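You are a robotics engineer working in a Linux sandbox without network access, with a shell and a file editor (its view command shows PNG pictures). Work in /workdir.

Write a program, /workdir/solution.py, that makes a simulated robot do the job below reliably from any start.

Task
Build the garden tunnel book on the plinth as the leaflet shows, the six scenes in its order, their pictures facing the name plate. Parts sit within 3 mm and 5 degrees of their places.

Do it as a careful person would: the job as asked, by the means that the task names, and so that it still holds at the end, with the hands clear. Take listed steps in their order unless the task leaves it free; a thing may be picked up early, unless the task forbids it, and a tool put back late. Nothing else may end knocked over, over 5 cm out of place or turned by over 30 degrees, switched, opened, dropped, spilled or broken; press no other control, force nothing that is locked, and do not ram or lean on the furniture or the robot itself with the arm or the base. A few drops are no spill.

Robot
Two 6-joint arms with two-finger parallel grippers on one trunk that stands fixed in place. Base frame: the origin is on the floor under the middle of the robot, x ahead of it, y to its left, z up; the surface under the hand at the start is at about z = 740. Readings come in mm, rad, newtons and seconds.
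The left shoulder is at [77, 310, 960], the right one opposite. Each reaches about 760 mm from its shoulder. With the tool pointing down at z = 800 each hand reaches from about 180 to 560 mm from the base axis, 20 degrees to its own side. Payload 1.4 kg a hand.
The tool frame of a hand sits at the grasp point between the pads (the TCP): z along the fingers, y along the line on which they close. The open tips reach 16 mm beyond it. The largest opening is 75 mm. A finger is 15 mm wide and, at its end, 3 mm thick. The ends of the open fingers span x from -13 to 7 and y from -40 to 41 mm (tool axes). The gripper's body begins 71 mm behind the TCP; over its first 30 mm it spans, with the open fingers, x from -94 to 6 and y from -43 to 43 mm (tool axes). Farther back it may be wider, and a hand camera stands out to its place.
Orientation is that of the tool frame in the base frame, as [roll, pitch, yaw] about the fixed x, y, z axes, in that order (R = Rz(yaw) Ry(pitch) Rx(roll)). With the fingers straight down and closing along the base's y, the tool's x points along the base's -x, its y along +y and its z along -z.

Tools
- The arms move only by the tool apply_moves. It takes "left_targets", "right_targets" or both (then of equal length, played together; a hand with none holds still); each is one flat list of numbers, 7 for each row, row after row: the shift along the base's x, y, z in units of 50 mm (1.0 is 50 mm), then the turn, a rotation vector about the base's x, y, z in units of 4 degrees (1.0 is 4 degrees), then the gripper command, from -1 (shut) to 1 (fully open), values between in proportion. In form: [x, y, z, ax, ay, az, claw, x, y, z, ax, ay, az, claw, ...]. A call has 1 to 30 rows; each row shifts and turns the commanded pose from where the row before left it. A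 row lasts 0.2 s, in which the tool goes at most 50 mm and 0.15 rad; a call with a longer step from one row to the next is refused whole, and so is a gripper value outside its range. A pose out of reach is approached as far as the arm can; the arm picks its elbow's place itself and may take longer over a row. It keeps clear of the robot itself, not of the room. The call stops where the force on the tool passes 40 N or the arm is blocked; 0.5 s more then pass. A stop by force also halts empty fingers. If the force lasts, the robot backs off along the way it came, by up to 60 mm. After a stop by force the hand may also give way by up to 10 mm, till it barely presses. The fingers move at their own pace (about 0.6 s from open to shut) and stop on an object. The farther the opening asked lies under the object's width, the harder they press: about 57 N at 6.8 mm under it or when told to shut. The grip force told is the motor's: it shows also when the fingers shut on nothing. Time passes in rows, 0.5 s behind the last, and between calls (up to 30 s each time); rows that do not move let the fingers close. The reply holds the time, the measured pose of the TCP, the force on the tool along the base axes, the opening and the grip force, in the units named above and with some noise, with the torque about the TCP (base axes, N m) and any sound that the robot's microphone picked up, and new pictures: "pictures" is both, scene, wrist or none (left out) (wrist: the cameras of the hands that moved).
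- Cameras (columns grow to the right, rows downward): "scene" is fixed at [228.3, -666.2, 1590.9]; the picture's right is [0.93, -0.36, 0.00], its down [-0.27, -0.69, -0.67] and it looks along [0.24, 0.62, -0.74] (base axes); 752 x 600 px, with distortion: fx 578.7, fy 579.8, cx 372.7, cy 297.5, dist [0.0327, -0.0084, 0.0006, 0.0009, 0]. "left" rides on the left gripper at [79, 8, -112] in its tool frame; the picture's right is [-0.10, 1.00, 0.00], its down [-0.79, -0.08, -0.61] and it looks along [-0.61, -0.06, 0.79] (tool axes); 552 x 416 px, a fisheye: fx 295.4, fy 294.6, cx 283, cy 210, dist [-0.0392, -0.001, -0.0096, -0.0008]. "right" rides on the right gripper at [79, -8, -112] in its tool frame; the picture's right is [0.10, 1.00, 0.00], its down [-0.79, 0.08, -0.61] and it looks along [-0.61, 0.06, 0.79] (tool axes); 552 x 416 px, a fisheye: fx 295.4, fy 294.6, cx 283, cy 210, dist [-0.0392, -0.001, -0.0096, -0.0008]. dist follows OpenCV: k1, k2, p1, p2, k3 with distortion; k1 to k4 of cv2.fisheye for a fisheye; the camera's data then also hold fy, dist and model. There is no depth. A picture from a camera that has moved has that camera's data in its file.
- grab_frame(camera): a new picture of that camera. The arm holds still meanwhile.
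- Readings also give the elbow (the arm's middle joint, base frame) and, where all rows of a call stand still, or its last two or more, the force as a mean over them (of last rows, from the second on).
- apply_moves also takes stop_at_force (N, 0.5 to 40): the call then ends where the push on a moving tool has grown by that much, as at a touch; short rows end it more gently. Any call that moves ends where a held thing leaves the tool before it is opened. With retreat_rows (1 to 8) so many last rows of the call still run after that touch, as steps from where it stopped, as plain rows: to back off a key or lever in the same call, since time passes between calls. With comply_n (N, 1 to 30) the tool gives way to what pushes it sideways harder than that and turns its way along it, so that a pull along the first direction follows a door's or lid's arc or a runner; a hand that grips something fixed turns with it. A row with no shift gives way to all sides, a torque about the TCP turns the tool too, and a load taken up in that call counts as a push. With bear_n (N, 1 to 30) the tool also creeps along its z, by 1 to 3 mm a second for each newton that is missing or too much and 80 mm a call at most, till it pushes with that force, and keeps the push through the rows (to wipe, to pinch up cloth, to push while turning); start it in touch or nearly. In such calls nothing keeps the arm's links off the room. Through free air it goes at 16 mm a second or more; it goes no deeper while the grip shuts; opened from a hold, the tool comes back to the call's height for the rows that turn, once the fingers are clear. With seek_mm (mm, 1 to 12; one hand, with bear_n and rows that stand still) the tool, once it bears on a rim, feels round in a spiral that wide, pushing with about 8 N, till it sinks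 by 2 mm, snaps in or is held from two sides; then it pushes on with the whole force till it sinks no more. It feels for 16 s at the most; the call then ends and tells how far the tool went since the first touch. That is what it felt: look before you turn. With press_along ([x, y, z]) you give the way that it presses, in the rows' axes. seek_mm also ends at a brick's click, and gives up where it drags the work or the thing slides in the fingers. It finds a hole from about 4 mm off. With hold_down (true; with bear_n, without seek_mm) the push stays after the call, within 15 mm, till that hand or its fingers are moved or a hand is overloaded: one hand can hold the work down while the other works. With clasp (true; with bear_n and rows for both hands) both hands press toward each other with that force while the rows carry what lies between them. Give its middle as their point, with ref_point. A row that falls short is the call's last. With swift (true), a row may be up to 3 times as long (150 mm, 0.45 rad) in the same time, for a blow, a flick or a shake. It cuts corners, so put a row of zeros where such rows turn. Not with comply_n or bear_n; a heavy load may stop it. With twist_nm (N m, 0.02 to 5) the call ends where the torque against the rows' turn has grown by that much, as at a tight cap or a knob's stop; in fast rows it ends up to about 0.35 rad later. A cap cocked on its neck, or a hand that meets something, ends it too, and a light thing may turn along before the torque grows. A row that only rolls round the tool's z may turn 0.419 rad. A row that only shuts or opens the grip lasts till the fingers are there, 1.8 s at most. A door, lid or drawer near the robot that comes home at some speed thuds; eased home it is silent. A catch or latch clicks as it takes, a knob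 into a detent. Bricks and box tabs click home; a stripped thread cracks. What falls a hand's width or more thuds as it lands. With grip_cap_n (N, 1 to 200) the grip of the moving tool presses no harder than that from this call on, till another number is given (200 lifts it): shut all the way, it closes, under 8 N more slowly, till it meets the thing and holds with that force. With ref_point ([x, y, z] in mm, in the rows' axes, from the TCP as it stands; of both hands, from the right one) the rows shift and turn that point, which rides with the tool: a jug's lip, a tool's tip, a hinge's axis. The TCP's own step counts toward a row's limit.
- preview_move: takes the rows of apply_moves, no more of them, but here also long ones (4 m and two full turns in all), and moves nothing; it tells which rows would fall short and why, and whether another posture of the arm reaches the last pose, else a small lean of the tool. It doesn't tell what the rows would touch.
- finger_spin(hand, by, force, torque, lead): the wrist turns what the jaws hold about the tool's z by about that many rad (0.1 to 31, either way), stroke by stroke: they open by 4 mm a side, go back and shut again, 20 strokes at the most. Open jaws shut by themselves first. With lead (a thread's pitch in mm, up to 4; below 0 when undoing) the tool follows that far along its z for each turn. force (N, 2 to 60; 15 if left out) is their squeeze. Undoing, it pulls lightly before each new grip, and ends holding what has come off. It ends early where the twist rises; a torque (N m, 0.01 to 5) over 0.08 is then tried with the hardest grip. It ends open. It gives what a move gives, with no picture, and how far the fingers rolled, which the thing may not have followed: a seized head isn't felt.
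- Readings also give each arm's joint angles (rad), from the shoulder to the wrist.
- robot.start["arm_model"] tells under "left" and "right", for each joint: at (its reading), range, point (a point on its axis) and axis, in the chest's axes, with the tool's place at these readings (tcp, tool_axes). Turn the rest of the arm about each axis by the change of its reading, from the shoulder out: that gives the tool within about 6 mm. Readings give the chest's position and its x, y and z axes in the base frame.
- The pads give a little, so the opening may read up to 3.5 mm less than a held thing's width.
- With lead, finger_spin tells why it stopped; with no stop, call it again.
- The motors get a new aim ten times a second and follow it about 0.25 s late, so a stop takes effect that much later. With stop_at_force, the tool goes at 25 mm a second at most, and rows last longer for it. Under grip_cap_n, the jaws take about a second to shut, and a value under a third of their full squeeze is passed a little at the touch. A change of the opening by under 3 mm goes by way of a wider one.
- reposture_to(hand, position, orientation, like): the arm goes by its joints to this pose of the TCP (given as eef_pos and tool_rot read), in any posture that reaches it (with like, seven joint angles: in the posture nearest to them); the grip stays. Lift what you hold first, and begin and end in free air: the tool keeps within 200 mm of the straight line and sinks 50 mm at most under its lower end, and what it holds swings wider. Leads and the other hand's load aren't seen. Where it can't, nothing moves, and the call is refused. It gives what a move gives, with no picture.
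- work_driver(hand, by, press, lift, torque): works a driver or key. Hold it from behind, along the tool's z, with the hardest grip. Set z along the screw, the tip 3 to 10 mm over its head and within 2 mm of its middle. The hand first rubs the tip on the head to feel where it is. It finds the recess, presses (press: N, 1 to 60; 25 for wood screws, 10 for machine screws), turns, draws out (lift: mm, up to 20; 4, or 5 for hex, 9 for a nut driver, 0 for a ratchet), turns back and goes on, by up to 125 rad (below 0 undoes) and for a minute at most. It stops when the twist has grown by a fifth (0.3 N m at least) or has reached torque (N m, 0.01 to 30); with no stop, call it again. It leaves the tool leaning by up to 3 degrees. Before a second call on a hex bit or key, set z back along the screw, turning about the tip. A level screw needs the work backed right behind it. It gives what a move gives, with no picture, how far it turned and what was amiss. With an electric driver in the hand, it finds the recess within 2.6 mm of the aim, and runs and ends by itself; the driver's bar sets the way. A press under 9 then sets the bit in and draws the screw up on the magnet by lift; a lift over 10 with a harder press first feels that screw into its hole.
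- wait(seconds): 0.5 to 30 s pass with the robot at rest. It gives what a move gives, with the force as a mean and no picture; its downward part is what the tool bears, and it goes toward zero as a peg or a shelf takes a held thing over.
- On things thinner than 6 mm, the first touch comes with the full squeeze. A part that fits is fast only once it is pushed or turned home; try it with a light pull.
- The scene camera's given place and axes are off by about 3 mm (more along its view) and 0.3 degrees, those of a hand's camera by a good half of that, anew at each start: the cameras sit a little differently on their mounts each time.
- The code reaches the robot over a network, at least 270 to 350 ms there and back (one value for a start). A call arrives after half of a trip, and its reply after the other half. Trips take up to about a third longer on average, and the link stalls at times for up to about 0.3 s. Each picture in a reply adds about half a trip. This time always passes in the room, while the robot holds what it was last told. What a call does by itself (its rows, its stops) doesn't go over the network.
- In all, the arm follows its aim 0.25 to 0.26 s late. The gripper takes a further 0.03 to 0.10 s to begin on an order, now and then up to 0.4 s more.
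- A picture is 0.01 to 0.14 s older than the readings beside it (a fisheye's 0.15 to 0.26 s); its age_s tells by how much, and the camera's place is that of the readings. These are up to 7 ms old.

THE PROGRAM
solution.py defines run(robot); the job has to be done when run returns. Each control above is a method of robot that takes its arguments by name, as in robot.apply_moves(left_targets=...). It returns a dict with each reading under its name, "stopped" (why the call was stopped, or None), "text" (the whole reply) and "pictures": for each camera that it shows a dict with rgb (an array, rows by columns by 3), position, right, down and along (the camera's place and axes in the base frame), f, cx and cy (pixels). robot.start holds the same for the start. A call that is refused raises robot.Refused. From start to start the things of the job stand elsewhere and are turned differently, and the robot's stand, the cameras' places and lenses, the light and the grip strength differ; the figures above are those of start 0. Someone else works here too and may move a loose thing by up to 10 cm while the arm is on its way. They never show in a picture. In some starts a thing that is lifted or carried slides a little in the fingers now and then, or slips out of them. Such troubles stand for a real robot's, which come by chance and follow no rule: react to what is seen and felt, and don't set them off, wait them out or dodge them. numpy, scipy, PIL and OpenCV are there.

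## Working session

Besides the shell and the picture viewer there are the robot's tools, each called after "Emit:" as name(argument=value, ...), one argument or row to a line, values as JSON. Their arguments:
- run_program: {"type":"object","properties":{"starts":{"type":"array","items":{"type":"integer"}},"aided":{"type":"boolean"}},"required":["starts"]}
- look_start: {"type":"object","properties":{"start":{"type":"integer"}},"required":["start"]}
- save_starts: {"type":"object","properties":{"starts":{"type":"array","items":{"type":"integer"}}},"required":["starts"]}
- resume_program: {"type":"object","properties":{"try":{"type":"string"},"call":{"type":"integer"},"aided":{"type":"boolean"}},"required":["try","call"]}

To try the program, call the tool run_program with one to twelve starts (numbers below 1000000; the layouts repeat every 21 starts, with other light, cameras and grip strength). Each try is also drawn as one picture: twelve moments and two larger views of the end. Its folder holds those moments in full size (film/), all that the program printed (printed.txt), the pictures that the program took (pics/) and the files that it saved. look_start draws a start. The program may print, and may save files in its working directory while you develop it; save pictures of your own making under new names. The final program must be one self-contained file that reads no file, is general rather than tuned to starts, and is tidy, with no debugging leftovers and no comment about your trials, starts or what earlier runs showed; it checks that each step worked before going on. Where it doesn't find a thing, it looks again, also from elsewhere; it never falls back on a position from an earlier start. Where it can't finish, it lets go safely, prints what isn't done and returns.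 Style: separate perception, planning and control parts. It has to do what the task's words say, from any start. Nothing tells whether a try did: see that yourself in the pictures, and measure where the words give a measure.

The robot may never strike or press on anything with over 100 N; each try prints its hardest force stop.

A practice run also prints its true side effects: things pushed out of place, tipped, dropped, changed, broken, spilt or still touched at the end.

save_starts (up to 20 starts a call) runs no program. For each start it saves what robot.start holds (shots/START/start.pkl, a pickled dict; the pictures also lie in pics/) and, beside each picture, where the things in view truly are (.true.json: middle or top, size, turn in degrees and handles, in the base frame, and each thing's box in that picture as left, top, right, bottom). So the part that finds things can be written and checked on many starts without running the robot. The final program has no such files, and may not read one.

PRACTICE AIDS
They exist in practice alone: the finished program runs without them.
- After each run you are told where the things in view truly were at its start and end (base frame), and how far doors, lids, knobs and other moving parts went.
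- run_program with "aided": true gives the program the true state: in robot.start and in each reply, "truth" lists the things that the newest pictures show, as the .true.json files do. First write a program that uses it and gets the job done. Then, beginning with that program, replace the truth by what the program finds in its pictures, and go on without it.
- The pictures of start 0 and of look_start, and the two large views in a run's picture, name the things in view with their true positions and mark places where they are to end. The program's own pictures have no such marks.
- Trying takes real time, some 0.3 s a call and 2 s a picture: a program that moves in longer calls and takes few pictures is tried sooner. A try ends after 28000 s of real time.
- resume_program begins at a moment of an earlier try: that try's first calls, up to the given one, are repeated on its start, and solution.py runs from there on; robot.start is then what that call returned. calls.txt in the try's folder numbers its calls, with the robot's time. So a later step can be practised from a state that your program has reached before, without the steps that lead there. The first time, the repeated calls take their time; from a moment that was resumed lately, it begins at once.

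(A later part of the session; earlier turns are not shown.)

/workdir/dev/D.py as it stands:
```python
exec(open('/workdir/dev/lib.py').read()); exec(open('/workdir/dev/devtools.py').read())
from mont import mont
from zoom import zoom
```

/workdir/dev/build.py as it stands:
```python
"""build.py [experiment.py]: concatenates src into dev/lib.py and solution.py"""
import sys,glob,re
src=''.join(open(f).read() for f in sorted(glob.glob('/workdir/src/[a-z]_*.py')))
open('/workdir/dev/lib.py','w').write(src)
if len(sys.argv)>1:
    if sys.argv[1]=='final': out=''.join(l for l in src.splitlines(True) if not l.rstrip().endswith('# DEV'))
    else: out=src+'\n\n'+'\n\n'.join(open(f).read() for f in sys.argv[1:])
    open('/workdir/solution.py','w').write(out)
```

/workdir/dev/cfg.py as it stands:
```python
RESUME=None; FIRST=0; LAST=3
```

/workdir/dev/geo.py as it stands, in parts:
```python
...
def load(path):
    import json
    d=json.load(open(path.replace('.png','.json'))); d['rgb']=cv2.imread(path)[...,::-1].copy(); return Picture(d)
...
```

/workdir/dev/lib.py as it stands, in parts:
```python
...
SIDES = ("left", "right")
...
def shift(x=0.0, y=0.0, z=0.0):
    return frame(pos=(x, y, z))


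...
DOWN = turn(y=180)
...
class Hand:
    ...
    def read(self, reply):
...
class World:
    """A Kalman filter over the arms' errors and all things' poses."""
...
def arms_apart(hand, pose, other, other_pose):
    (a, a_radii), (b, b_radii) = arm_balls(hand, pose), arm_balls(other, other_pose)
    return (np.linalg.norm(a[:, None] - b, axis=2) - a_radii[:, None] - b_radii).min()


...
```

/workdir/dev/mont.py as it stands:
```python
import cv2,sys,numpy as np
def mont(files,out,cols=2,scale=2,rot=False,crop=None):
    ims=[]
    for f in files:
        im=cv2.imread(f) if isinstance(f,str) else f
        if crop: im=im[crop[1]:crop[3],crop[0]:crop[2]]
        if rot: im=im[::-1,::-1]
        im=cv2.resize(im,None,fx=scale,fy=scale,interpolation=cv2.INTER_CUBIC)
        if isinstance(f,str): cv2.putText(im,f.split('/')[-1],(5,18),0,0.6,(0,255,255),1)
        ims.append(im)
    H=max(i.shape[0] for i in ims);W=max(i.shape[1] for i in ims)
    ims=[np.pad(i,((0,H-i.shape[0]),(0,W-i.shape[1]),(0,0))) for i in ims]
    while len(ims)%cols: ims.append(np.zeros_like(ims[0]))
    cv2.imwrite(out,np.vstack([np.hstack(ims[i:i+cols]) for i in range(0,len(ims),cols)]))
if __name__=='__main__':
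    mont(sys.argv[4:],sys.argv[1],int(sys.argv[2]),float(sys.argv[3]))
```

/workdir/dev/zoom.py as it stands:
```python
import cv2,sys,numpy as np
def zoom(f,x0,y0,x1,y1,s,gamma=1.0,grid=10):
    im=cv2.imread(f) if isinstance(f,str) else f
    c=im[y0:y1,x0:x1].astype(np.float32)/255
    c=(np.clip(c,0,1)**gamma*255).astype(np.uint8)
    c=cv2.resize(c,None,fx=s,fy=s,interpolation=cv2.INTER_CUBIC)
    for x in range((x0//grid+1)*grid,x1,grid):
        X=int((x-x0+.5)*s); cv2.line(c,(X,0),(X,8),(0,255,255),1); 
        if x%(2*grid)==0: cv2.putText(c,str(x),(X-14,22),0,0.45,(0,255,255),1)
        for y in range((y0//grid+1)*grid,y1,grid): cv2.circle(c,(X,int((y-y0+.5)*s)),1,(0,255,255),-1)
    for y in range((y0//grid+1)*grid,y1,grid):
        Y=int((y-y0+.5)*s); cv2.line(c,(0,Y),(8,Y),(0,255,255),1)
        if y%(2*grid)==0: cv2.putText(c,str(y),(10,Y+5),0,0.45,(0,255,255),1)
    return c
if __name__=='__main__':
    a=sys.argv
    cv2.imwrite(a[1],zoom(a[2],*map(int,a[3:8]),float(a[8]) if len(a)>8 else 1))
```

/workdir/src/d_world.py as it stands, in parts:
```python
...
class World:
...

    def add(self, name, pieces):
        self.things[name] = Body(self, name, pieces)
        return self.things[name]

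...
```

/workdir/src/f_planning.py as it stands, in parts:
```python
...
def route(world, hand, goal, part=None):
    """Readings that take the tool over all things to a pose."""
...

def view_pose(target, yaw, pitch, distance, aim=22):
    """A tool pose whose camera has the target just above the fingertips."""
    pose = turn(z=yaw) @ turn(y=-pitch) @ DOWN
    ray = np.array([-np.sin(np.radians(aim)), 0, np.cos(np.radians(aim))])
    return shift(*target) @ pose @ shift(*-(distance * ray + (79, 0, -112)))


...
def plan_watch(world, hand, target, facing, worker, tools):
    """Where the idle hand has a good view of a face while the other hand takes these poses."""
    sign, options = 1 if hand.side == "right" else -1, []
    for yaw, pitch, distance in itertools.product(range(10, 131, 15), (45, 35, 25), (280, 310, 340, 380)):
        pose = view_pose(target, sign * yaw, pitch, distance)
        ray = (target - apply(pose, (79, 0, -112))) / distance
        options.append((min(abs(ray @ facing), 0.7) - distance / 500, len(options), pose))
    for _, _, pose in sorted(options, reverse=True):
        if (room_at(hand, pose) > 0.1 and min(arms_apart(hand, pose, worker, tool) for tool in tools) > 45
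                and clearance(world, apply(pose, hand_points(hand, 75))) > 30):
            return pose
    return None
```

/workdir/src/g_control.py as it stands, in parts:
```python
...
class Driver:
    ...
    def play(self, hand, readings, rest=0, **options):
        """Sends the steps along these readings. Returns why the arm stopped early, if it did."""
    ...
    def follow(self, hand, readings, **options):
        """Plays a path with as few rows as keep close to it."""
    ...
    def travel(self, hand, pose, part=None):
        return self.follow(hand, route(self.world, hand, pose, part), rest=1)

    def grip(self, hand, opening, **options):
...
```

Emit:
run_program(
  starts=[10],
  aided=true,
)

```text
start 10: the program crashed; ended at 0 s after 0 calls; force stops 0; side effects: none; picture: runs/008_start10/film.png
truly, at the start (base frame, mm): weighted plinth middle [428.0, 11.0, 753.0], turned -93.0 degrees; grooved wall middle [535.0, 380.0, 799.0], turned -89.0 degrees; grooved wall middle [536.0, 325.0, 799.0], turned -89.0 degrees; blue sky scene middle [606.0, 210.0, 786.0], turned -89.0 degrees; yellow cottage scene middle [518.0, 209.0, 786.0], turned -89.0 degrees; green fence scene middle [474.0, 208.0, 786.0], turned -89.0 degrees; purple vine scene middle [484.0, -198.0, 786.0], turned -90.0 degrees; pink blossom scene middle [562.0, 209.0, 786.0], turned -89.0 degrees; cream arch scene middle [550.0, -198.0, 786.0], turned -90.0 degrees; pergola roof middle [393.0, -217.0, 756.0], turned -84.0 degrees; gold crest middle [596.0, -328.0, 772.0], turned -90.0 degrees; board for walls and scenes middle [537.0, 279.0, 751.0], turned -89.0 degrees; board for roof and scenes middle [530.0, -270.0, 750.0], turned -90.0 degrees
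truly, at the end (base frame, mm): weighted plinth middle [428.0, 11.0, 753.0], turned -93.0 degrees; grooved wall middle [535.0, 380.0, 799.0], turned -89.0 degrees; grooved wall middle [536.0, 325.0, 799.0], turned -89.0 degrees; blue sky scene middle [606.0, 210.0, 786.0], turned -89.0 degrees; yellow cottage scene middle [518.0, 209.0, 786.0], turned -89.0 degrees; green fence scene middle [474.0, 208.0, 786.0], turned -89.0 degrees; purple vine scene middle [484.0, -198.0, 786.0], turned -90.0 degrees; pink blossom scene middle [562.0, 209.0, 786.0], turned -89.0 degrees; cream arch scene middle [550.0, -198.0, 786.0], turned -90.0 degrees; pergola roof middle [393.0, -217.0, 756.0], turned -84.0 degrees; gold crest middle [596.0, -328.0, 772.0], turned -90.0 degrees; board for walls and scenes middle [537.0, 279.0, 751.0], turned -89.0 degrees; board for roof and scenes middle [530.0, -270.0, 750.0], turned -90.0 degrees
Traceback (most recent call last):
  File "solution.py", line 914, in run
    else: rec=Rec(robot); w=truth_world(robot.start); d=Driver(rec,w)
              ^^^
NameError: name 'Rec' is not defined
```

```bash
cd /workdir; python dev/build.py dev/devtools.py dev/e3.py dev/cfg.py
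```

```text
(no output)
```

Emit:
run_program(
  starts=[10],
  aided=true,
)

```text
start 10: the program ran to its end; ended at 180 s after 111 calls; force stops 0; side effects: none; picture: runs/009_start10/film.png
truly, at the start (base frame, mm): weighted plinth middle [428.0, 11.0, 753.0], turned -93.0 degrees; grooved wall middle [535.0, 380.0, 799.0], turned -89.0 degrees; grooved wall middle [536.0, 325.0, 799.0], turned -89.0 degrees; blue sky scene middle [606.0, 210.0, 786.0], turned -89.0 degrees; yellow cottage scene middle [518.0, 209.0, 786.0], turned -89.0 degrees; green fence scene middle [474.0, 208.0, 786.0], turned -89.0 degrees; purple vine scene middle [484.0, -198.0, 786.0], turned -90.0 degrees; pink blossom scene middle [562.0, 209.0, 786.0], turned -89.0 degrees; cream arch scene middle [550.0, -198.0, 786.0], turned -90.0 degrees; pergola roof middle [393.0, -217.0, 756.0], turned -84.0 degrees; gold crest middle [596.0, -328.0, 772.0], turned -90.0 degrees; board for walls and scenes middle [537.0, 279.0, 751.0], turned -89.0 degrees; board for roof and scenes middle [530.0, -270.0, 750.0], turned -90.0 degrees
truly, at the end (base frame, mm): weighted plinth middle [335.0, 21.0, 753.0], turned -54.0 degrees; grooved wall middle [364.0, -19.0, 802.0], turned 126.0 degrees; grooved wall middle [306.0, 62.0, 802.0], turned -54.0 degrees; blue sky scene middle [368.0, 45.0, 803.0], turned -54.0 degrees; yellow cottage scene middle [519.0, 209.0, 786.0], turned -89.0 degrees; green fence scene middle [476.0, 208.0, 786.0], turned -89.0 degrees; purple vine scene middle [484.0, -198.0, 786.0], turned -90.0 degrees; pink blossom scene middle [564.0, 209.0, 786.0], turned -89.0 degrees; cream arch scene middle [550.0, -198.0, 786.0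], turned -90.0 degrees; pergola roof middle [393.0, -217.0, 756.0], turned -84.0 degrees; gold crest middle [596.0, -328.0, 772.0], turned -90.0 degrees; board for walls and scenes middle [538.0, 279.0, 751.0], turned -89.0 degrees; board for roof and scenes middle [530.0, -270.0, 750.0], turned -90.0 degrees; tunnel book leaflet middle [777.0, 55.0, 873.0], turned -95.0 degrees
840.42] F [0.4, -0.1, -1.7] T [0.0, -0.04, -0.01] op 14.6 gf 27.4 stop None []
 lifted pos [530.45 380.88 851.19] F [0.9, -0.4, -1.7] T [0.02, 0.01, 0.02] op 14.6 gf 27.7 stop None [] wall2 277/0.56 [0.02 0.04 1.2  0.08 0.53 0.11]
  over [-1.58 -1.65 17.6  -0.56  0.24  0.15] wall2 136/0.44 wall2 284/0.85 plinth 361/0.73 F [-0.3, -0.4, 0.6] inhand [-0.18  0.08  1.45  0.24  0.67  0.04]
  z6 [ 0.17  0.79  5.82  0.13 -0.26 -0.42] wall2 116/0.23 wall2 227/0.80 plinth 375/0.70 F [-1.8, 0.8, -0.5] inhand [-0.13  0.1   1.4   0.22  0.68  0.02]
  z2.5 [ 0.98  0.89 -1.    0.08 -0.01 -0.44] wall2 76/0.49 wall2 221/0.76 plinth 364/0.68 F [2.5, -2.4, -0.9] inhand [-0.11  0.1   1.37  0.2   0.68  0.01]
  in [-0.18  0.02 -7.31 -0.01 -0.09 -0.05] wall2 88/0.46 wall2 236/0.77 plinth 354/0.71 F [-0.6, 0.6, 0.6] inhand [-0.05  0.1   1.29  0.23  0.69 -0.02]
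  down [ -0.27   0.09 -13.72   0.04  -0.09  -0.06] wall2 173/0.72 wall2 239/0.78 plinth 354/0.72 F [-0.3, 0.2, 0.3] inhand [ 0.02  0.11  1.1   0.25  0.65 -0.04]
 seated [ 0.2   0.07  0.09 -0.16 -0.31  0.03] wall2 199/0.83
checkpoint wall2 call 81
blue left 0 15 10 6.2 0.7s
 above blue 122/0.09 left f 57/0.96 left f 67/0.98
 at [-1.62  0.45 -2.02 -0.1  -0.17 -0.18] blue 123/0.09 left f 57/0.95 left f 67/0.98
 shut pos [600.36 214.27 819.97] F [0.3, 0.8, 0.1] T [0.02, 0.02, 0.01] op 1.8 gf 20.4 stop None []
 pull pos [602.05 213.52 830.25] F [6.7, -0.3, 1.4] T [-0.01, 0.05, -0.01] op 1.8 gf 20.4 stop None []
 lifted pos [600.83 213.28 839.57] F [5.8, 0.3, 0.8] T [0.0, 0.0, 0.0] op 1.4 gf 32.7 stop None [] blue 89/0.49 [ 0.47 -0.02  3.94 -0.23 -0.25 -0.18]
  over [-0.37  0.53 14.27  0.07  0.29 -1.01] blue 143/0.95 blue 84/0.63 plinth 130/0.99 F [0.7, 0.4, -0.2] inhand [-0.77  0.06  4.82 -0.15  0.12 -0.26]
  z6 [ 1.57  0.91  7.48  0.16 -0.35  0.28] blue 150/0.94 blue 82/0.51 plinth 116/0.99 F [-2.8, 2.4, -0.6] inhand [-0.79  0.04  4.94 -0.13  0.17 -0.3 ]
  z2.5 [-1.4   0.    1.78  0.11  0.09  0.28] blue 117/0.90 blue 84/0.65 plinth 136/0.99 F [-0.4, 0.7, 0.0] inhand [-0.74  0.06  5.   -0.11  0.18 -0.28]
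  in [  0.43   0.7  -10.42   0.26  -0.04   0.01] blue 110/0.92 blue 68/0.58 plinth 143/0.99 F [-1.0, 0.8, 0.8] inhand [-0.81  0.05  5.02 -0.04  0.13 -0.3 ]
  down [ -0.34   0.26 -74.75   0.21  -0.02  -0.06] blue 58/0.73 blue 30/0.37 plinth 263/0.85 F [0.3, -0.5, 0.0] inhand [-0.77  0.04  5.01  0.01  0.14 -0.27]
 seated [ 0.03  0.23  0.33 -0.64  0.21 -0.03] blue 69/0.90
checkpoint blue call 111
calls 111 robot time 179.8 real 321
```

```bash
cd /workdir; cat runs/009_start10/printed.txt | head -40; ls runs/009_start10/pics/*.png | wc -l; ls runs/009_start10/pics/*.png | xargs -n1 basename | tr '\n' ' '
```

```text
pos [369.99 -35.25 769.4 ] F [-3.0, 1.5, 0.1] T [-0.04, -0.39, -0.65] op 16.6 gf 54.4 stop None []
pos [361.65 -43.55 770.73] F [-1.9, 0.3, 0.8] T [-0.01, -0.06, -0.05] op 21.8 gf 0.4 stop None []
[334.08  20.88 740.02  -0.01   0.01 -54.19] plinth 512/0.92
checkpoint dragged call 23
wall1 left 0 10 0 0.2 1.0s
 above wall1 292/0.75 left f 57/0.86 left f 61/0.93
 at [-0.69  0.17 -4.3   0.14 -0.21 -0.32] wall1 267/0.65 left f 57/0.91 left f 61/0.88
 shut pos [532.75 325.46 834.16] F [1.3, -0.4, 1.4] T [0.02, 0.02, 0.02] op 14.4 gf 28.1 stop None []
 pull pos [532.59 324.9  841.94] F [0.2, -0.2, -1.5] T [-0.01, 0.03, 0.0] op 14.4 gf 27.7 stop None []
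 lifted pos [532.2  325.81 852.61] F [1.1, -0.5, -1.6] T [-0.04, -0.05, 0.0] op 14.4 gf 28.7 stop None [] wall1 262/0.52 [ 0.65  0.07  2.66  0.16  0.1  -0.25]
  over [ 2.76 -1.03 18.    0.02 -0.48 -0.2 ] wall1 808/0.85 wall1 248/0.87 plinth 522/0.91 F [-0.3, -0.1, 1.3] inhand [ 0.62  0.04  2.71  0.08  0.08 -0.3 ]
  z6 [-0.91 -0.52  5.21  0.16  0.03  0.1 ] wall1 811/0.85 wall1 215/0.83 plinth 486/0.88 F [-0.5, -0.2, 0.3] inhand [ 0.63  0.05  2.76  0.1   0.04 -0.24]
  z2.5 [-0.02  0.06  2.68  0.11  0.15  0.23] wall1 799/0.86 wall1 208/0.80 plinth 501/0.88 F [-1.7, 0.5, -0.4] inhand [ 0.63  0.07  2.72  0.11  0.07 -0.21]
  in [  0.01   0.49 -11.65   0.17   0.18   0.33] wall1 816/0.90 wall1 190/0.79 plinth 494/0.91 F [-1.4, 0.9, -0.1] inhand [ 0.66  0.08  2.54  0.16  0.02 -0.15]
  down [  0.12   0.65 -13.45   0.26   0.21   0.19] wall1 814/0.89 wall1 169/0.81 plinth 484/0.92 F [0.1, 0.6, 0.0] inhand [ 0.77  0.08  2.51  0.19 -0.01 -0.1 ]
 seated [-0.26  0.36  0.06  0.01  0.25  0.21] wall1 899/0.89
checkpoint wall1 call 52
wall2 left 0 10 0 0.2 1.0s
 above wall2 405/0.76 left f 57/0.96 left f 61/0.92
 at [ 0.52  0.09 -0.39  0.02 -0.42 -0.  ] wall2 298/0.50 left f 57/0.98 left f 61/0.97
 shut pos [532.02 381.28 835.04] F [2.4, 0.1, 1.9] T [-0.04, 0.02, -0.03] op 14.6 gf 27.5 stop None []
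 pull pos [532.02 381.34 840.42] F [0.4, -0.1, -1.7] T [0.0, -0.04, -0.01] op 14.6 gf 27.4 stop None []
 lifted pos [530.45 380.88 851.19] F [0.9, -0.4, -1.7] T [0.02, 0.01, 0.02] op 14.6 gf 27.7 stop None [] wall2 277/0.56 [0.02 0.04 1.2  0.08 0.53 0.11]
  over [-1.58 -1.65 17.6  -0.56  0.24  0.15] wall2 136/0.44 wall2 284/0.85 plinth 361/0.73 F [-0.3, -0.4, 0.6] inhand [-0.18  0.08  1.45  0.24  0.67  0.04]
  z6 [ 0.17  0.79  5.82  0.13 -0.26 -0.42] wall2 116/0.23 wall2 227/0.80 plinth 375/0.70 F [-1.8, 0.8, -0.5] inhand [-0.13  0.1   1.4   0.22  0.68  0.02]
  z2.5 [ 0.98  0.89 -1.    0.08 -0.01 -0.44] wall2 76/0.49 wall2 221/0.76 plinth 364/0.68 F [2.5, -2.4, -0.9] inhand [-0.11  0.1   1.37  0.2   0.68  0.01]
  in [-0.18  0.02 -7.31 -0.01 -0.09 -0.05] wall2 88/0.46 wall2 236/0.77 plinth 354/0.71 F [-0.6, 0.6, 0.6] inhand [-0.05  0.1   1.29  0.23  0.69 -0.02]
  down [ -0.27   0.09 -13.72   0.04  -0.09  -0.06] wall2 173/0.72 wall2 239/0.78 plinth 354/0.72 F [-0.3, 0.2, 0.3] inhand [ 0.02  0.11  1.1   0.25  0.65 -0.04]
 seated [ 0.2   0.07  0.09 -0.16 -0.31  0.03] wall2 199/0.83
checkpoint wall2 call 81
blue left 0 15 10 6.2 0.7s
 above blue 122/0.09 left f 57/0.96 left f 67/0.98
 at [-1.62  0.45 -2.02 -0.1  -0.17 -0.18] blue 123/0.09 left f 57/0.95 left f 67/0.98
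 shut pos [600.36 214.27 819.97] F [0.3, 0.8, 0.1] T [0.02, 0.02, 0.01] op 1.8 gf 20.4 stop None []
 pull pos [602.05 213.52 830.25] F [6.7, -0.3, 1.4] T [-0.01, 0.05, -0.01] op 1.8 gf 20.4 stop None []
 lifted pos [600.83 213.28 839.57] F [5.8, 0.3, 0.8] T [0.0, 0.0, 0.0] op 1.4 gf 32.7 stop None [] blue 89/0.49 [ 0.47 -0.02  3.94 -0.23 -0.25 -0.18]
  over [-0.37  0.53 14.27  0.07  0.29 -1.01] blue 143/0.95 blue 84/0.63 plinth 130/0.99 F [0.7, 0.4, -0.2] inhand [-0.77  0.06  4.82 -0.15  0.12 -0.26]
  z6 [ 1.57  0.91  7.48  0.16 -0.35  0.28] blue 150/0.94 blue 82/0.51 plinth 116/0.99 F [-2.8, 2.4, -0.6] inhand [-0.79  0.04  4.94 -0.13  0.17 -0.3 ]
  z2.5 [-1.4   0.    1.78  0.11  0.09  0.28] blue 117/0.90 blue 84/0.65 plinth 136/0.99 F [-0.4, 0.7, 0.0] inhand [-0.74  0.06  5.   -0.11  0.18 -0.28]
  in [  0.43   0.7  -10.42   0.26  -0.04   0.01] blue 110/0.92 blue 68/0.58 plinth 143/0.99 F [-1.0, 0.8, 0.8] inhand [-0.81  0.05  5.02 -0.04  0.13 -0.3 ]
53
000_left.png 000_right.png 000_scene.png 002_left.png 005_left.png 008_left.png 012_right.png 014_right.png 017_right.png 020_right.png 030_right.png 033_left.png 037_left.png 043_left.png 047_right.png 048_left.png 051_right.png 052_left.png 054_right.png 056_left.png 058_right.png 059_left.png 062_right.png 063_left.png 066_right.png 069_left.png 072_left.png 077_left.png 083_right.png 084_left.png 086_right.png 087_left.png 090_right.png 091_left.png 093_right.png 094_left.png 097_right.png 098_left.png 101_right.png 104_left.png 107_left.png 114_left.png 118_right.png 119_left.png 121_right.png 122_left.png 125_right.png 126_left.png 128_right.png 129_left.png 131_right.png 133_left.png 136_right.png 
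```

View /workdir/runs/009_start10/film.png

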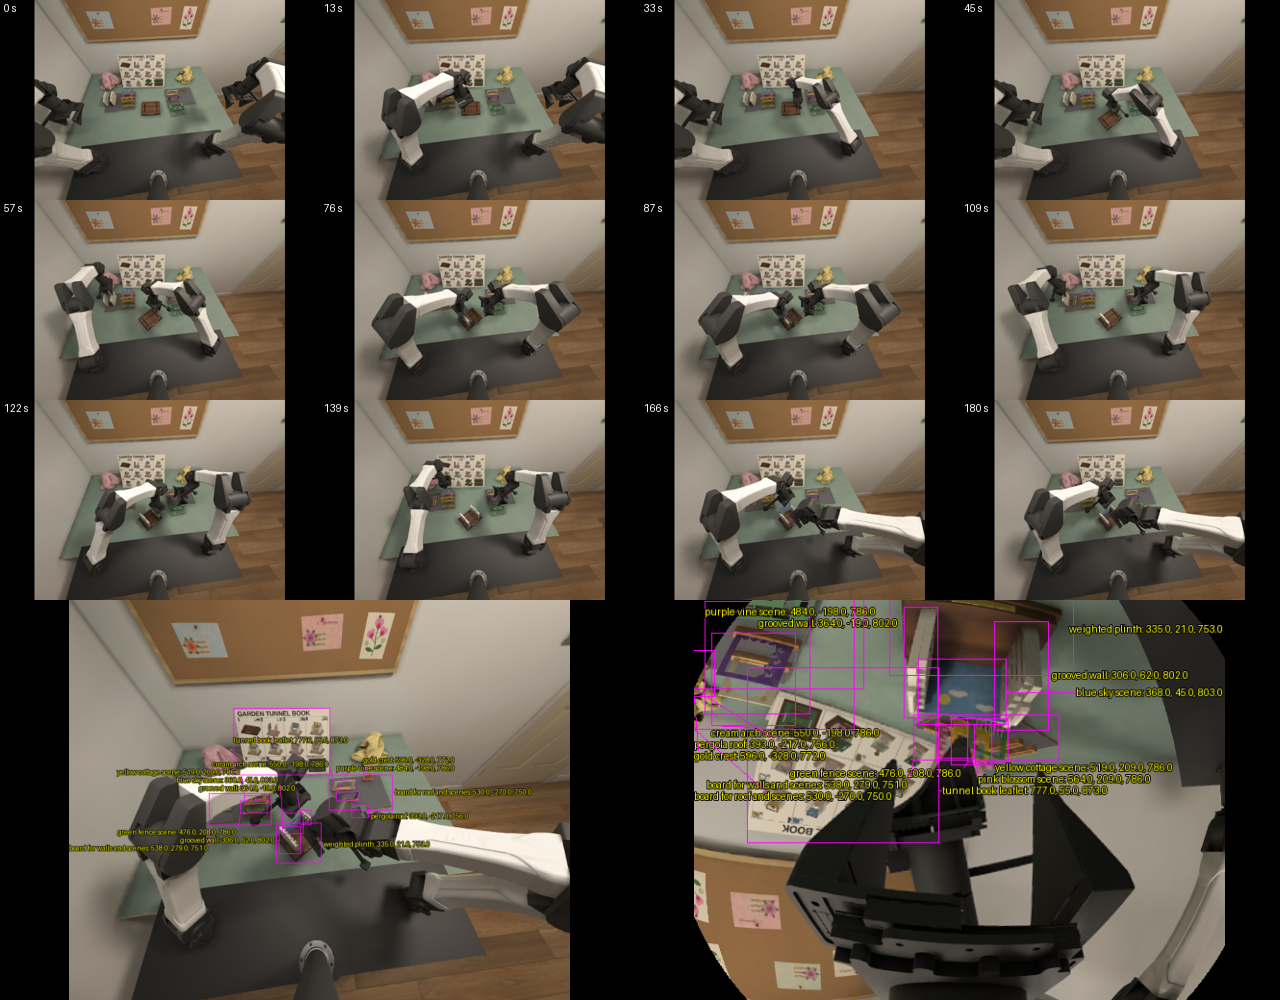

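```bash
cd /workdir; P=runs/009_start10/pics; python - <<'E'
import sys; sys.path.insert(0,'dev')
from mont import mont
P='runs/009_start10/pics/'
mont([P+f+'.png' for f in '047_right 048_left 104_left 118_right 119_left 084_left'.split()],'dev/v/a.png',2,1.6,True)
E
```

```text
(no output)
```

View /workdir/dev/v/a.png

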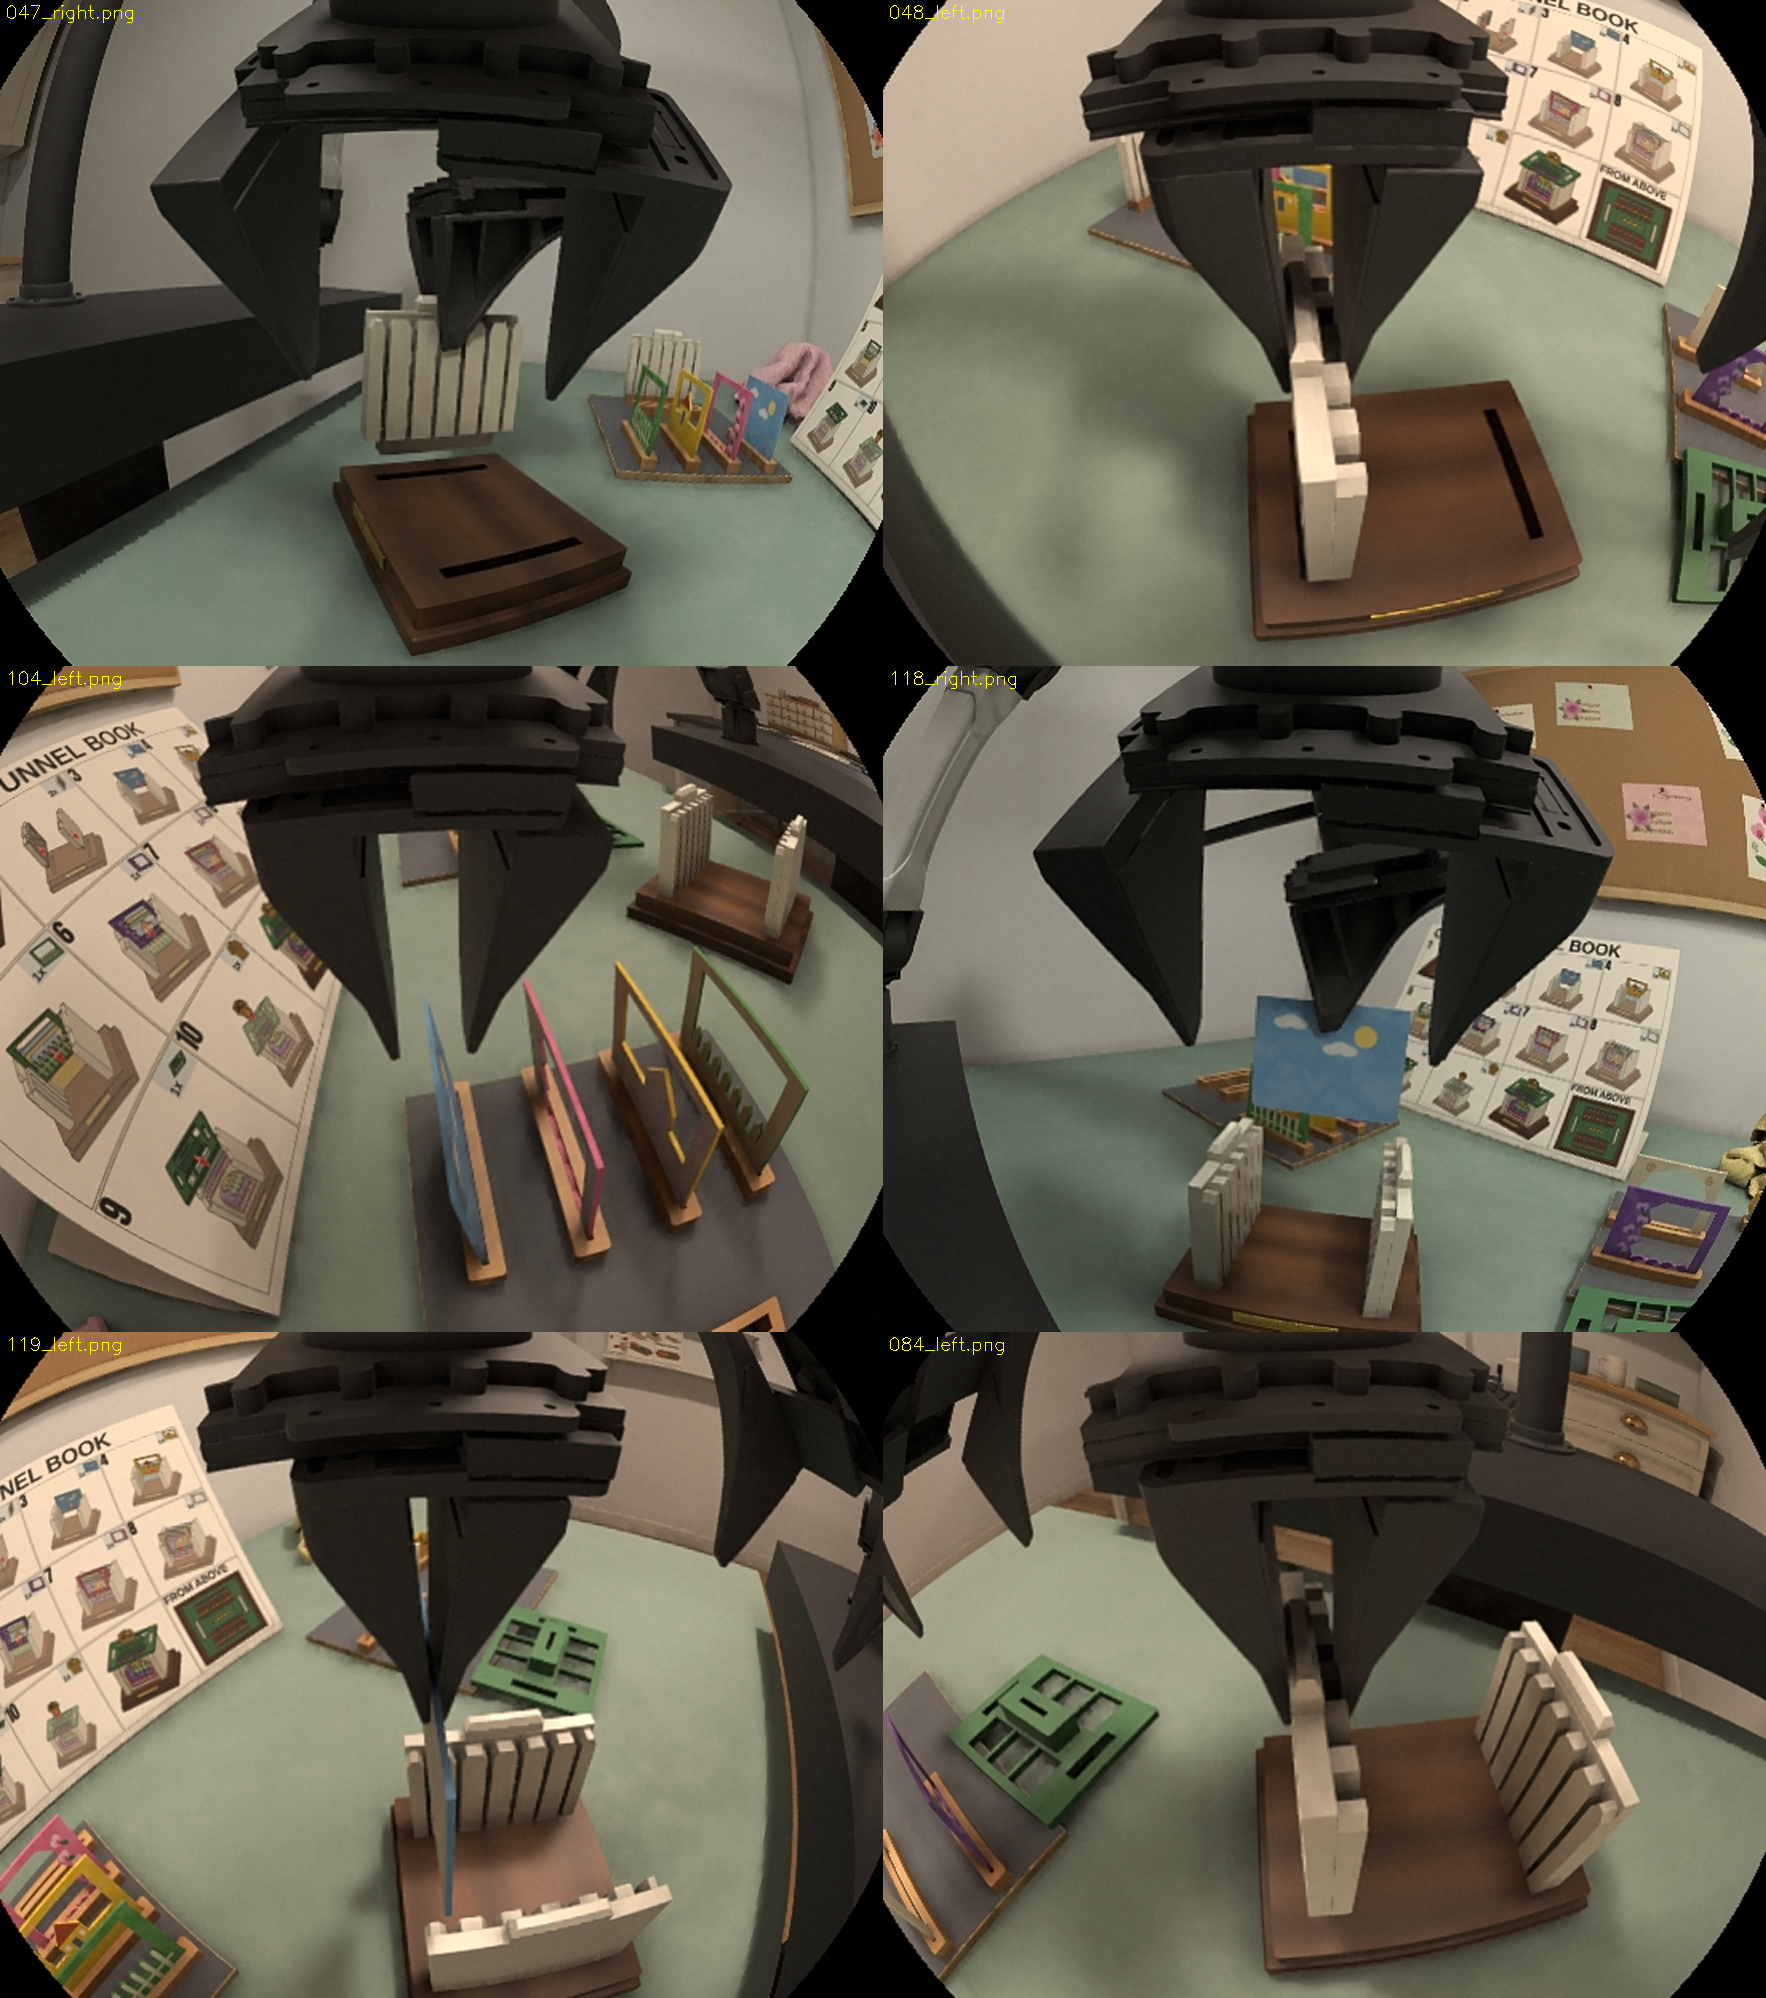

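```bash
cd /workdir; echo "RESUME='/workdir/runs/009_start10/blue.ck'; FIRST=3; LAST=10" > dev/cfg.py; python dev/build.py dev/devtools.py dev/e3.py dev/cfg.py; tail -3 runs/009_start10/calls.txt
```

```text
109 178.4 s apply_moves
110 179.8 s apply_moves
111 180.1 s grab_frame
```

Emit:
resume_program(
  try="009_start10",
  call=111,
  aided=true,
)

```text
start 10: the program crashed; ended at 257 s after 60 calls; force stops 0; side effects: none; picture: runs/010_start10/film.png
truly, at the start (base frame, mm): weighted plinth middle [428.0, 11.0, 753.0], turned -93.0 degrees; grooved wall middle [535.0, 380.0, 799.0], turned -89.0 degrees; grooved wall middle [536.0, 325.0, 799.0], turned -89.0 degrees; blue sky scene middle [606.0, 210.0, 786.0], turned -89.0 degrees; yellow cottage scene middle [518.0, 209.0, 786.0], turned -89.0 degrees; green fence scene middle [474.0, 208.0, 786.0], turned -89.0 degrees; purple vine scene middle [484.0, -198.0, 786.0], turned -90.0 degrees; pink blossom scene middle [562.0, 209.0, 786.0], turned -89.0 degrees; cream arch scene middle [550.0, -198.0, 786.0], turned -90.0 degrees; pergola roof middle [393.0, -217.0, 756.0], turned -84.0 degrees; gold crest middle [596.0, -328.0, 772.0], turned -90.0 degrees; board for walls and scenes middle [537.0, 279.0, 751.0], turned -89.0 degrees; board for roof and scenes middle [530.0, -270.0, 750.0], turned -90.0 degrees
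truly, at the end (base frame, mm): weighted plinth middle [335.0, 21.0, 753.0], turned -54.0 degrees; grooved wall middle [363.0, -19.0, 802.0], turned 126.0 degrees; grooved wall middle [306.0, 61.0, 802.0], turned -54.0 degrees; blue sky scene middle [367.0, 45.0, 803.0], turned -54.0 degrees; yellow cottage scene middle [355.0, 35.0, 803.0], turned -54.0 degrees; green fence scene middle [342.0, 25.0, 803.0], turned -54.0 degrees; purple vine scene middle [484.0, -198.0, 786.0], turned -90.0 degrees; pink blossom scene middle [564.0, 209.0, 786.0], turned -89.0 degrees; cream arch scene middle [550.0, -198.0, 786.0], turned -90.0 degrees; pergola roof middle [393.0, -217.0, 756.0], turned -84.0 degrees; gold crest middle [596.0, -328.0, 772.0], turned -90.0 degrees; board for roof and scenes middle [530.0, -270.0, 750.0], turned -90.0 degrees; board for walls and scenes middle [538.0, 279.0, 751.0], turned -89.0 degrees; tunnel book leaflet middle [777.0, 55.0, 873.0], turned -95.0 degrees
  0.27] green 170/0.48 left f 57/0.86 left f 67/0.98
 shut pos [476.74 210.04 823.42] F [1.4, 1.1, 1.6] T [0.02, -0.01, 0.05] op 1.1 gf 35.3 stop None []
 pull pos [477.57 210.84 831.13] F [1.5, -0.2, -1.1] T [0.0, -0.02, 0.02] op 1.1 gf 35.4 stop None []
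 lifted pos [477.43 210.46 843.32] F [1.0, -0.9, -1.3] T [-0.04, -0.04, 0.01] op 1.1 gf 36.5 stop None [] green 118/0.46 [-0.57 -0.19  1.15 -1.01  0.03  0.06]
  over [-2.82 -1.35 13.64 -0.01  0.27 -0.44] green 345/0.73 green 119/0.51 plinth 151/0.90 F [2.9, -2.7, 0.6] inhand [-0.91 -0.16  1.56 -0.9   0.07 -0.11]
  z6 [ 1.9   0.91  8.1   0.12 -0.18 -0.25] green 339/0.66 green 115/0.45 plinth 146/0.91 F [-0.9, 0.2, 0.0] inhand [-0.85 -0.17  1.57 -0.86  0.09 -0.14]
  z2.5 [ 0.14  0.7   1.49  0.07 -0.03 -0.18] green 296/0.67 green 114/0.46 plinth 156/0.97 F [1.7, -1.2, 0.5] inhand [-0.83 -0.17  1.63 -0.83  0.08 -0.14]
  in [  0.77  -0.19 -10.74  -0.1   -0.34  -0.08] green 287/0.55 green 102/0.57 plinth 157/0.96 F [-0.3, -0.7, 1.0] inhand [-0.75 -0.22  1.34 -0.96 -0.09 -0.25]
  down [  0.81  -0.43 -74.74  -0.17  -0.     0.21] green 241/0.41 green 51/0.47 plinth 206/0.98 F [0.4, 0.1, 1.6] inhand [-0.81 -0.23  1.74 -0.93 -0.04 -0.22]
 seated [ 0.33  0.13  0.04 -0.13  0.26  0.01] green 261/0.44
checkpoint green call 168
purple right 180 10 0 0.5 0.3s
 above purple 123/0.58 right  55/0.98 right  30/0.90
calls 170 robot time 255.4 real 164
Traceback (most recent call last):
  File "solution.py", line 1044, in run
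    pick(w,d,Th[n],g); place(w,d,Th[n],g); checkpoint(n,rec,w,d)
    ~~~~^^^^^^^^^^^^^
  File "solution.py", line 992, in pick
    d.play(H,path[:1],rest=1); d.play(H,path[1:],rest=1); o=d.look(H,w.placed()+H.fingers); e=unstep(inv(over(0))@H.pose()); print(' at',e,seen(o,part,*H.fingers))
    ~~~~~~^^^^^^^^^^^^^^^^^^^
  File "solution.py", line 824, in play
    self.take(self.robot.apply_moves(**targets, **options))
              ~~~~~~~~~~~~~~~~~~~~~~^^^^^^^^^^^^^^^^^^^^^^
  File "solution.py", line 907, in f
    r=getattr(s.r,k)(**kw); s.n+=1
Refused: row 1 steps farther than a row can; nothing moved
```

```bash
cd /workdir; cat runs/010_start10/printed.txt | head -16; python - <<'E'
import pickle
L=pickle.load(open('runs/010_start10/log.pkl','rb'))
print(L[-2][1]['text']); print(L[-3][1]['text'][:600])
import numpy as np
for t,r in L[-3:-1]:
    print(r['call'],r['right_eef_pos'],r['left_eef_pos']); print(np.reshape(r['kw'].get('right_targets',[]),(-1,7)).round(2))
E
```

```text
yellow left 0 10 0 0.2 0.2s
 above yellow 164/0.82 left f 57/0.88 left f 67/0.98
 at [-1.71 -0.16 -0.26 -0.05 -0.32  0.46] yellow 151/0.82 left f 57/0.88 left f 67/0.97
 shut pos [521.08 211.66 823.91] F [2.2, -0.8, 1.9] T [-0.03, 0.0, 0.0] op 1.1 gf 32.2 stop None []
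 pull pos [521.86 211.94 831.78] F [4.5, -1.0, -0.2] T [-0.06, 0.02, 0.0] op 1.1 gf 32.7 stop None []
 lifted pos [521.04 212.04 840.13] F [0.4, -1.1, -1.5] T [0.01, -0.01, -0.03] op 1.1 gf 32.8 stop None [] yellow 114/0.70 [-0.08  0.29  0.16  0.51 -0.3   0.1 ]
  over [ 1.85  2.35 16.08 -0.77  0.77 -0.16] yellow 261/0.81 yellow 116/0.48 plinth 121/0.99 F [2.7, -2.5, 0.0] inhand [ 0.38  0.28  0.37 -0.18  0.11  0.22]
  z6 [-1.58  0.29  5.31  0.03 -0.06  0.34] yellow 234/0.83 yellow 114/0.53 plinth 127/0.97 F [3.5, -2.4, 0.6] inhand [ 0.39  0.23  0.37 -0.39  0.09  0.15]
  z2.5 [-0.36  0.11  4.51 -0.07 -0.15  0.29] yellow 242/0.74 yellow 113/0.52 plinth 125/0.98 F [-1.9, 1.8, -1.1] inhand [ 0.41  0.21  0.31 -0.46  0.11  0.12]
  in [ -0.    -0.55 -12.56   0.19  -0.47  -0.04] yellow 222/0.72 yellow 104/0.50 plinth 203/0.99 F [0.1, -0.4, 0.6] inhand [ 0.4   0.18  0.44 -0.44  0.15  0.06]
  down [  0.87  -0.15 -74.49   0.01  -0.18  -0.21] yellow 181/0.58 yellow 54/0.45 plinth 256/0.98 F [-0.6, -0.1, 1.1] inhand [ 0.36  0.15  0.32 -0.54 -0.06  0.04]
 seated [ 0.32  0.04  0.18 -0.73  0.37 -0.04] yellow 197/0.85
checkpoint yellow call 139
green left 0 10 0 0.2 0.3s
 above green 248/0.89 left f 57/0.86 left f 67/0.98
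 at [-1.47  0.25 -0.04  0.23 -0.14  0.27] green 170/0.48 left f 57/0.86 left f 67/0.98
time_s: 255.4
left_eef_pos: [338.2, 21.6, 889.8]
left_tool_rot: [-3.14, 0.194, 2.285]
left_ft_force: [0.0, -0.2, -2.3]
left_wrist_torque: [-0.04, -0.01, 0.0]
left_opening: 8.3
left_gripper_force: 0.2
left_joint angles: [0.787, 0.494, 0.0, 1.55, 0.906, 1.555, -0.07]
left_elbow: [162.0, 197.0, 1192.9]
right_eef_pos: [346.7, -107.3, 948.4]
right_tool_rot: [-2.908, 0.368, -1.997]
right_ft_force: [-1.5, -1.6, -0.1]
right_wrist_torque: [-0.04, 0.02, -0.06]
right_opening: 20.5
right_gripper_force: 0.1
right_joint angles: [0.667, 0.044, 0.0, 1.93, 0.735, 1.616, -0.443]
right_elbow: [85.1, -279.9, 1223.9]
right hand out of reach, approached as far as the arm can: row 5 (row 5: the arm would meet the other arm; short by 15.0 mm and 0.052 rad)
right joints allow a turn about the tool's z of: [2.618, -0.349]
chest position: [0.1, 0.2, 959.9]
chest axes: [[1.0, 0.0, 0.0], [0.0, 1.0, 0.0], [0.0, 0.0, 1.0]]
head pan, tilt: [-0.117, 0.984]
time_s: 252.5
left_eef_pos: [338.0, 21.6, 889.6]
left_tool_rot: [-3.14, 0.192, 2.285]
left_ft_force: [0.2, -0.3, -1.2]
left_wrist_torque: [0.02, 0.02, -0.02]
left_opening: 8.3
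left_gripper_force: 0.0
left_joint angles: [0.787, 0.494, 0.0, 1.55, 0.906, 1.555, -0.07]
left_elbow: [162.2, 197.0, 1192.0]
right_eef_pos: [233.5, -74.9, 944.6]
right_tool_rot: [3.135, 0.751, -2.44]
right_ft_force: [1.3, -0.4, 0.0]
right_wrist_torque: [0.03, 0.02, 0.04]
right_opening: 75.0
right_gripper_force: 0.1
right_joint angles: [0.993, -0.438, 0.0, 2.438, 0.41, 1.763, 0.216]
right_elbow: [9.9, -377.1, 1198.9]
left
grab_frame [233.5, -74.9, 944.6] [338.0, 21.6, 889.6]
[]
apply_moves [346.7, -107.3, 948.4] [338.2, 21.6, 889.8]
[[ 0.47 -0.07  0.09 -1.6  -0.03  0.89 -0.46]
 [ 0.48 -0.11  0.05 -1.47  0.12  0.96 -0.46]
 [ 0.5  -0.14  0.02 -1.32  0.27  1.02 -0.46]
 [ 0.51 -0.17 -0.02 -1.15  0.4   1.06 -0.46]
 [ 0.61 -0.25 -0.08 -1.11  0.6   1.29 -0.46]
 [ 0.6  -0.3  -0.13 -0.85  0.7   1.32 -0.46]
 [ 0.58 -0.36 -0.2  -0.57  0.78  1.33 -0.46]
 [ 0.54 -0.42 -0.26 -0.3   0.81  1.33 -0.46]
 [ 0.48 -0.48 -0.32 -0.01  0.8   1.31 -0.46]
 [ 0.19 -0.24 -0.15  0.07  0.33  0.55 -0.46]
 [-0.   -0.   -0.72  0.   -0.    0.   -0.46]
 [ 0.    0.    0.    0.    0.    0.   -0.46]]
```

```bash
cd /workdir; cat > dev/t5.py <<'E'
from D import *
import glob
for run in ('007_start10','009_start10','010_start10'):
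    L=pickle.load(open('/workdir/runs/%s/log.pkl'%run,'rb')); w=World(pickle.load(open('/workdir/runs/009_start10/log.pkl','rb'))[0][1]); A,B=w.hands.values(); out=[]
    for t,r in L[1:]:
        A.read(r);B.read(r); out.append((round(arms_apart(A,A.reading,B,B.reading)),'other arm' in r['text']))
    print(run,sorted(set(out))[:8])
E
cd dev; python t5.py
```

```text
007_start10 [(314, False), (316, False), (357, False), (371, False), (373, False), (387, False), (411, False), (412, False)]
009_start10 [(42, False), (43, False), (45, False), (47, False), (48, False), (52, False), (53, False), (57, False)]
010_start10 [(-27, True), (25, False), (26, False), (29, False), (31, False), (37, False), (40, False), (41, False)]
```

```bash
cd /workdir; python - <<'E'
s=open('src/g_control.py').read()
s=s.replace('''        return self.follow(hand, route(self.world, hand, pose, part), rest=1)
''','''        path, other = route(self.world, hand, pose, part), self.world.other(hand)
        if min(arms_apart(hand, reading, other, other.reading) for reading in path) < 5:
            self.follow(other, route(self.world, other, rest_pose(other)))
        return self.follow(hand, path, rest=1)
''')
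open('src/g_control.py','w').write(s)
s=open('src/d_world.py').read()
s=s.replace('''    def add(self, name, pieces):''','''    def other(self, hand):
        return self.hands[SIDES[hand.side == "left"]]

    def add(self, name, pieces):''')
open('src/d_world.py','w').write(s)
s=open('src/f_planning.py').read()
s=s.replace('''def view_pose(''','''def rest_pose(hand):
    return shift(280, 1.2 * hand.arm.base[1], 950) @ DOWN


def view_pose(''')
s=s.replace("for tool in tools) > 45","for tool in tools) > 25")
open('src/f_planning.py','w').write(s)
s=open('dev/e3.py').read()
s=s.replace("d.play(H,path[:1],rest=1); d.play(H,path[1:],rest=1)","d.follow(H,path[:1],rest=1); d.play(H,path[1:],rest=1)")
open('dev/e3.py','w').write(s)
E
echo "RESUME='/workdir/runs/010_start10/green.ck'; FIRST=5; LAST=10" > dev/cfg.py; python dev/build.py dev/devtools.py dev/e3.py dev/cfg.py; tail -4 runs/010_start10/calls.txt
```

```text
167 252.5 s apply_moves
168 252.8 s grab_frame
169 255.4 s apply_moves
170 255.7 s grab_frame
```

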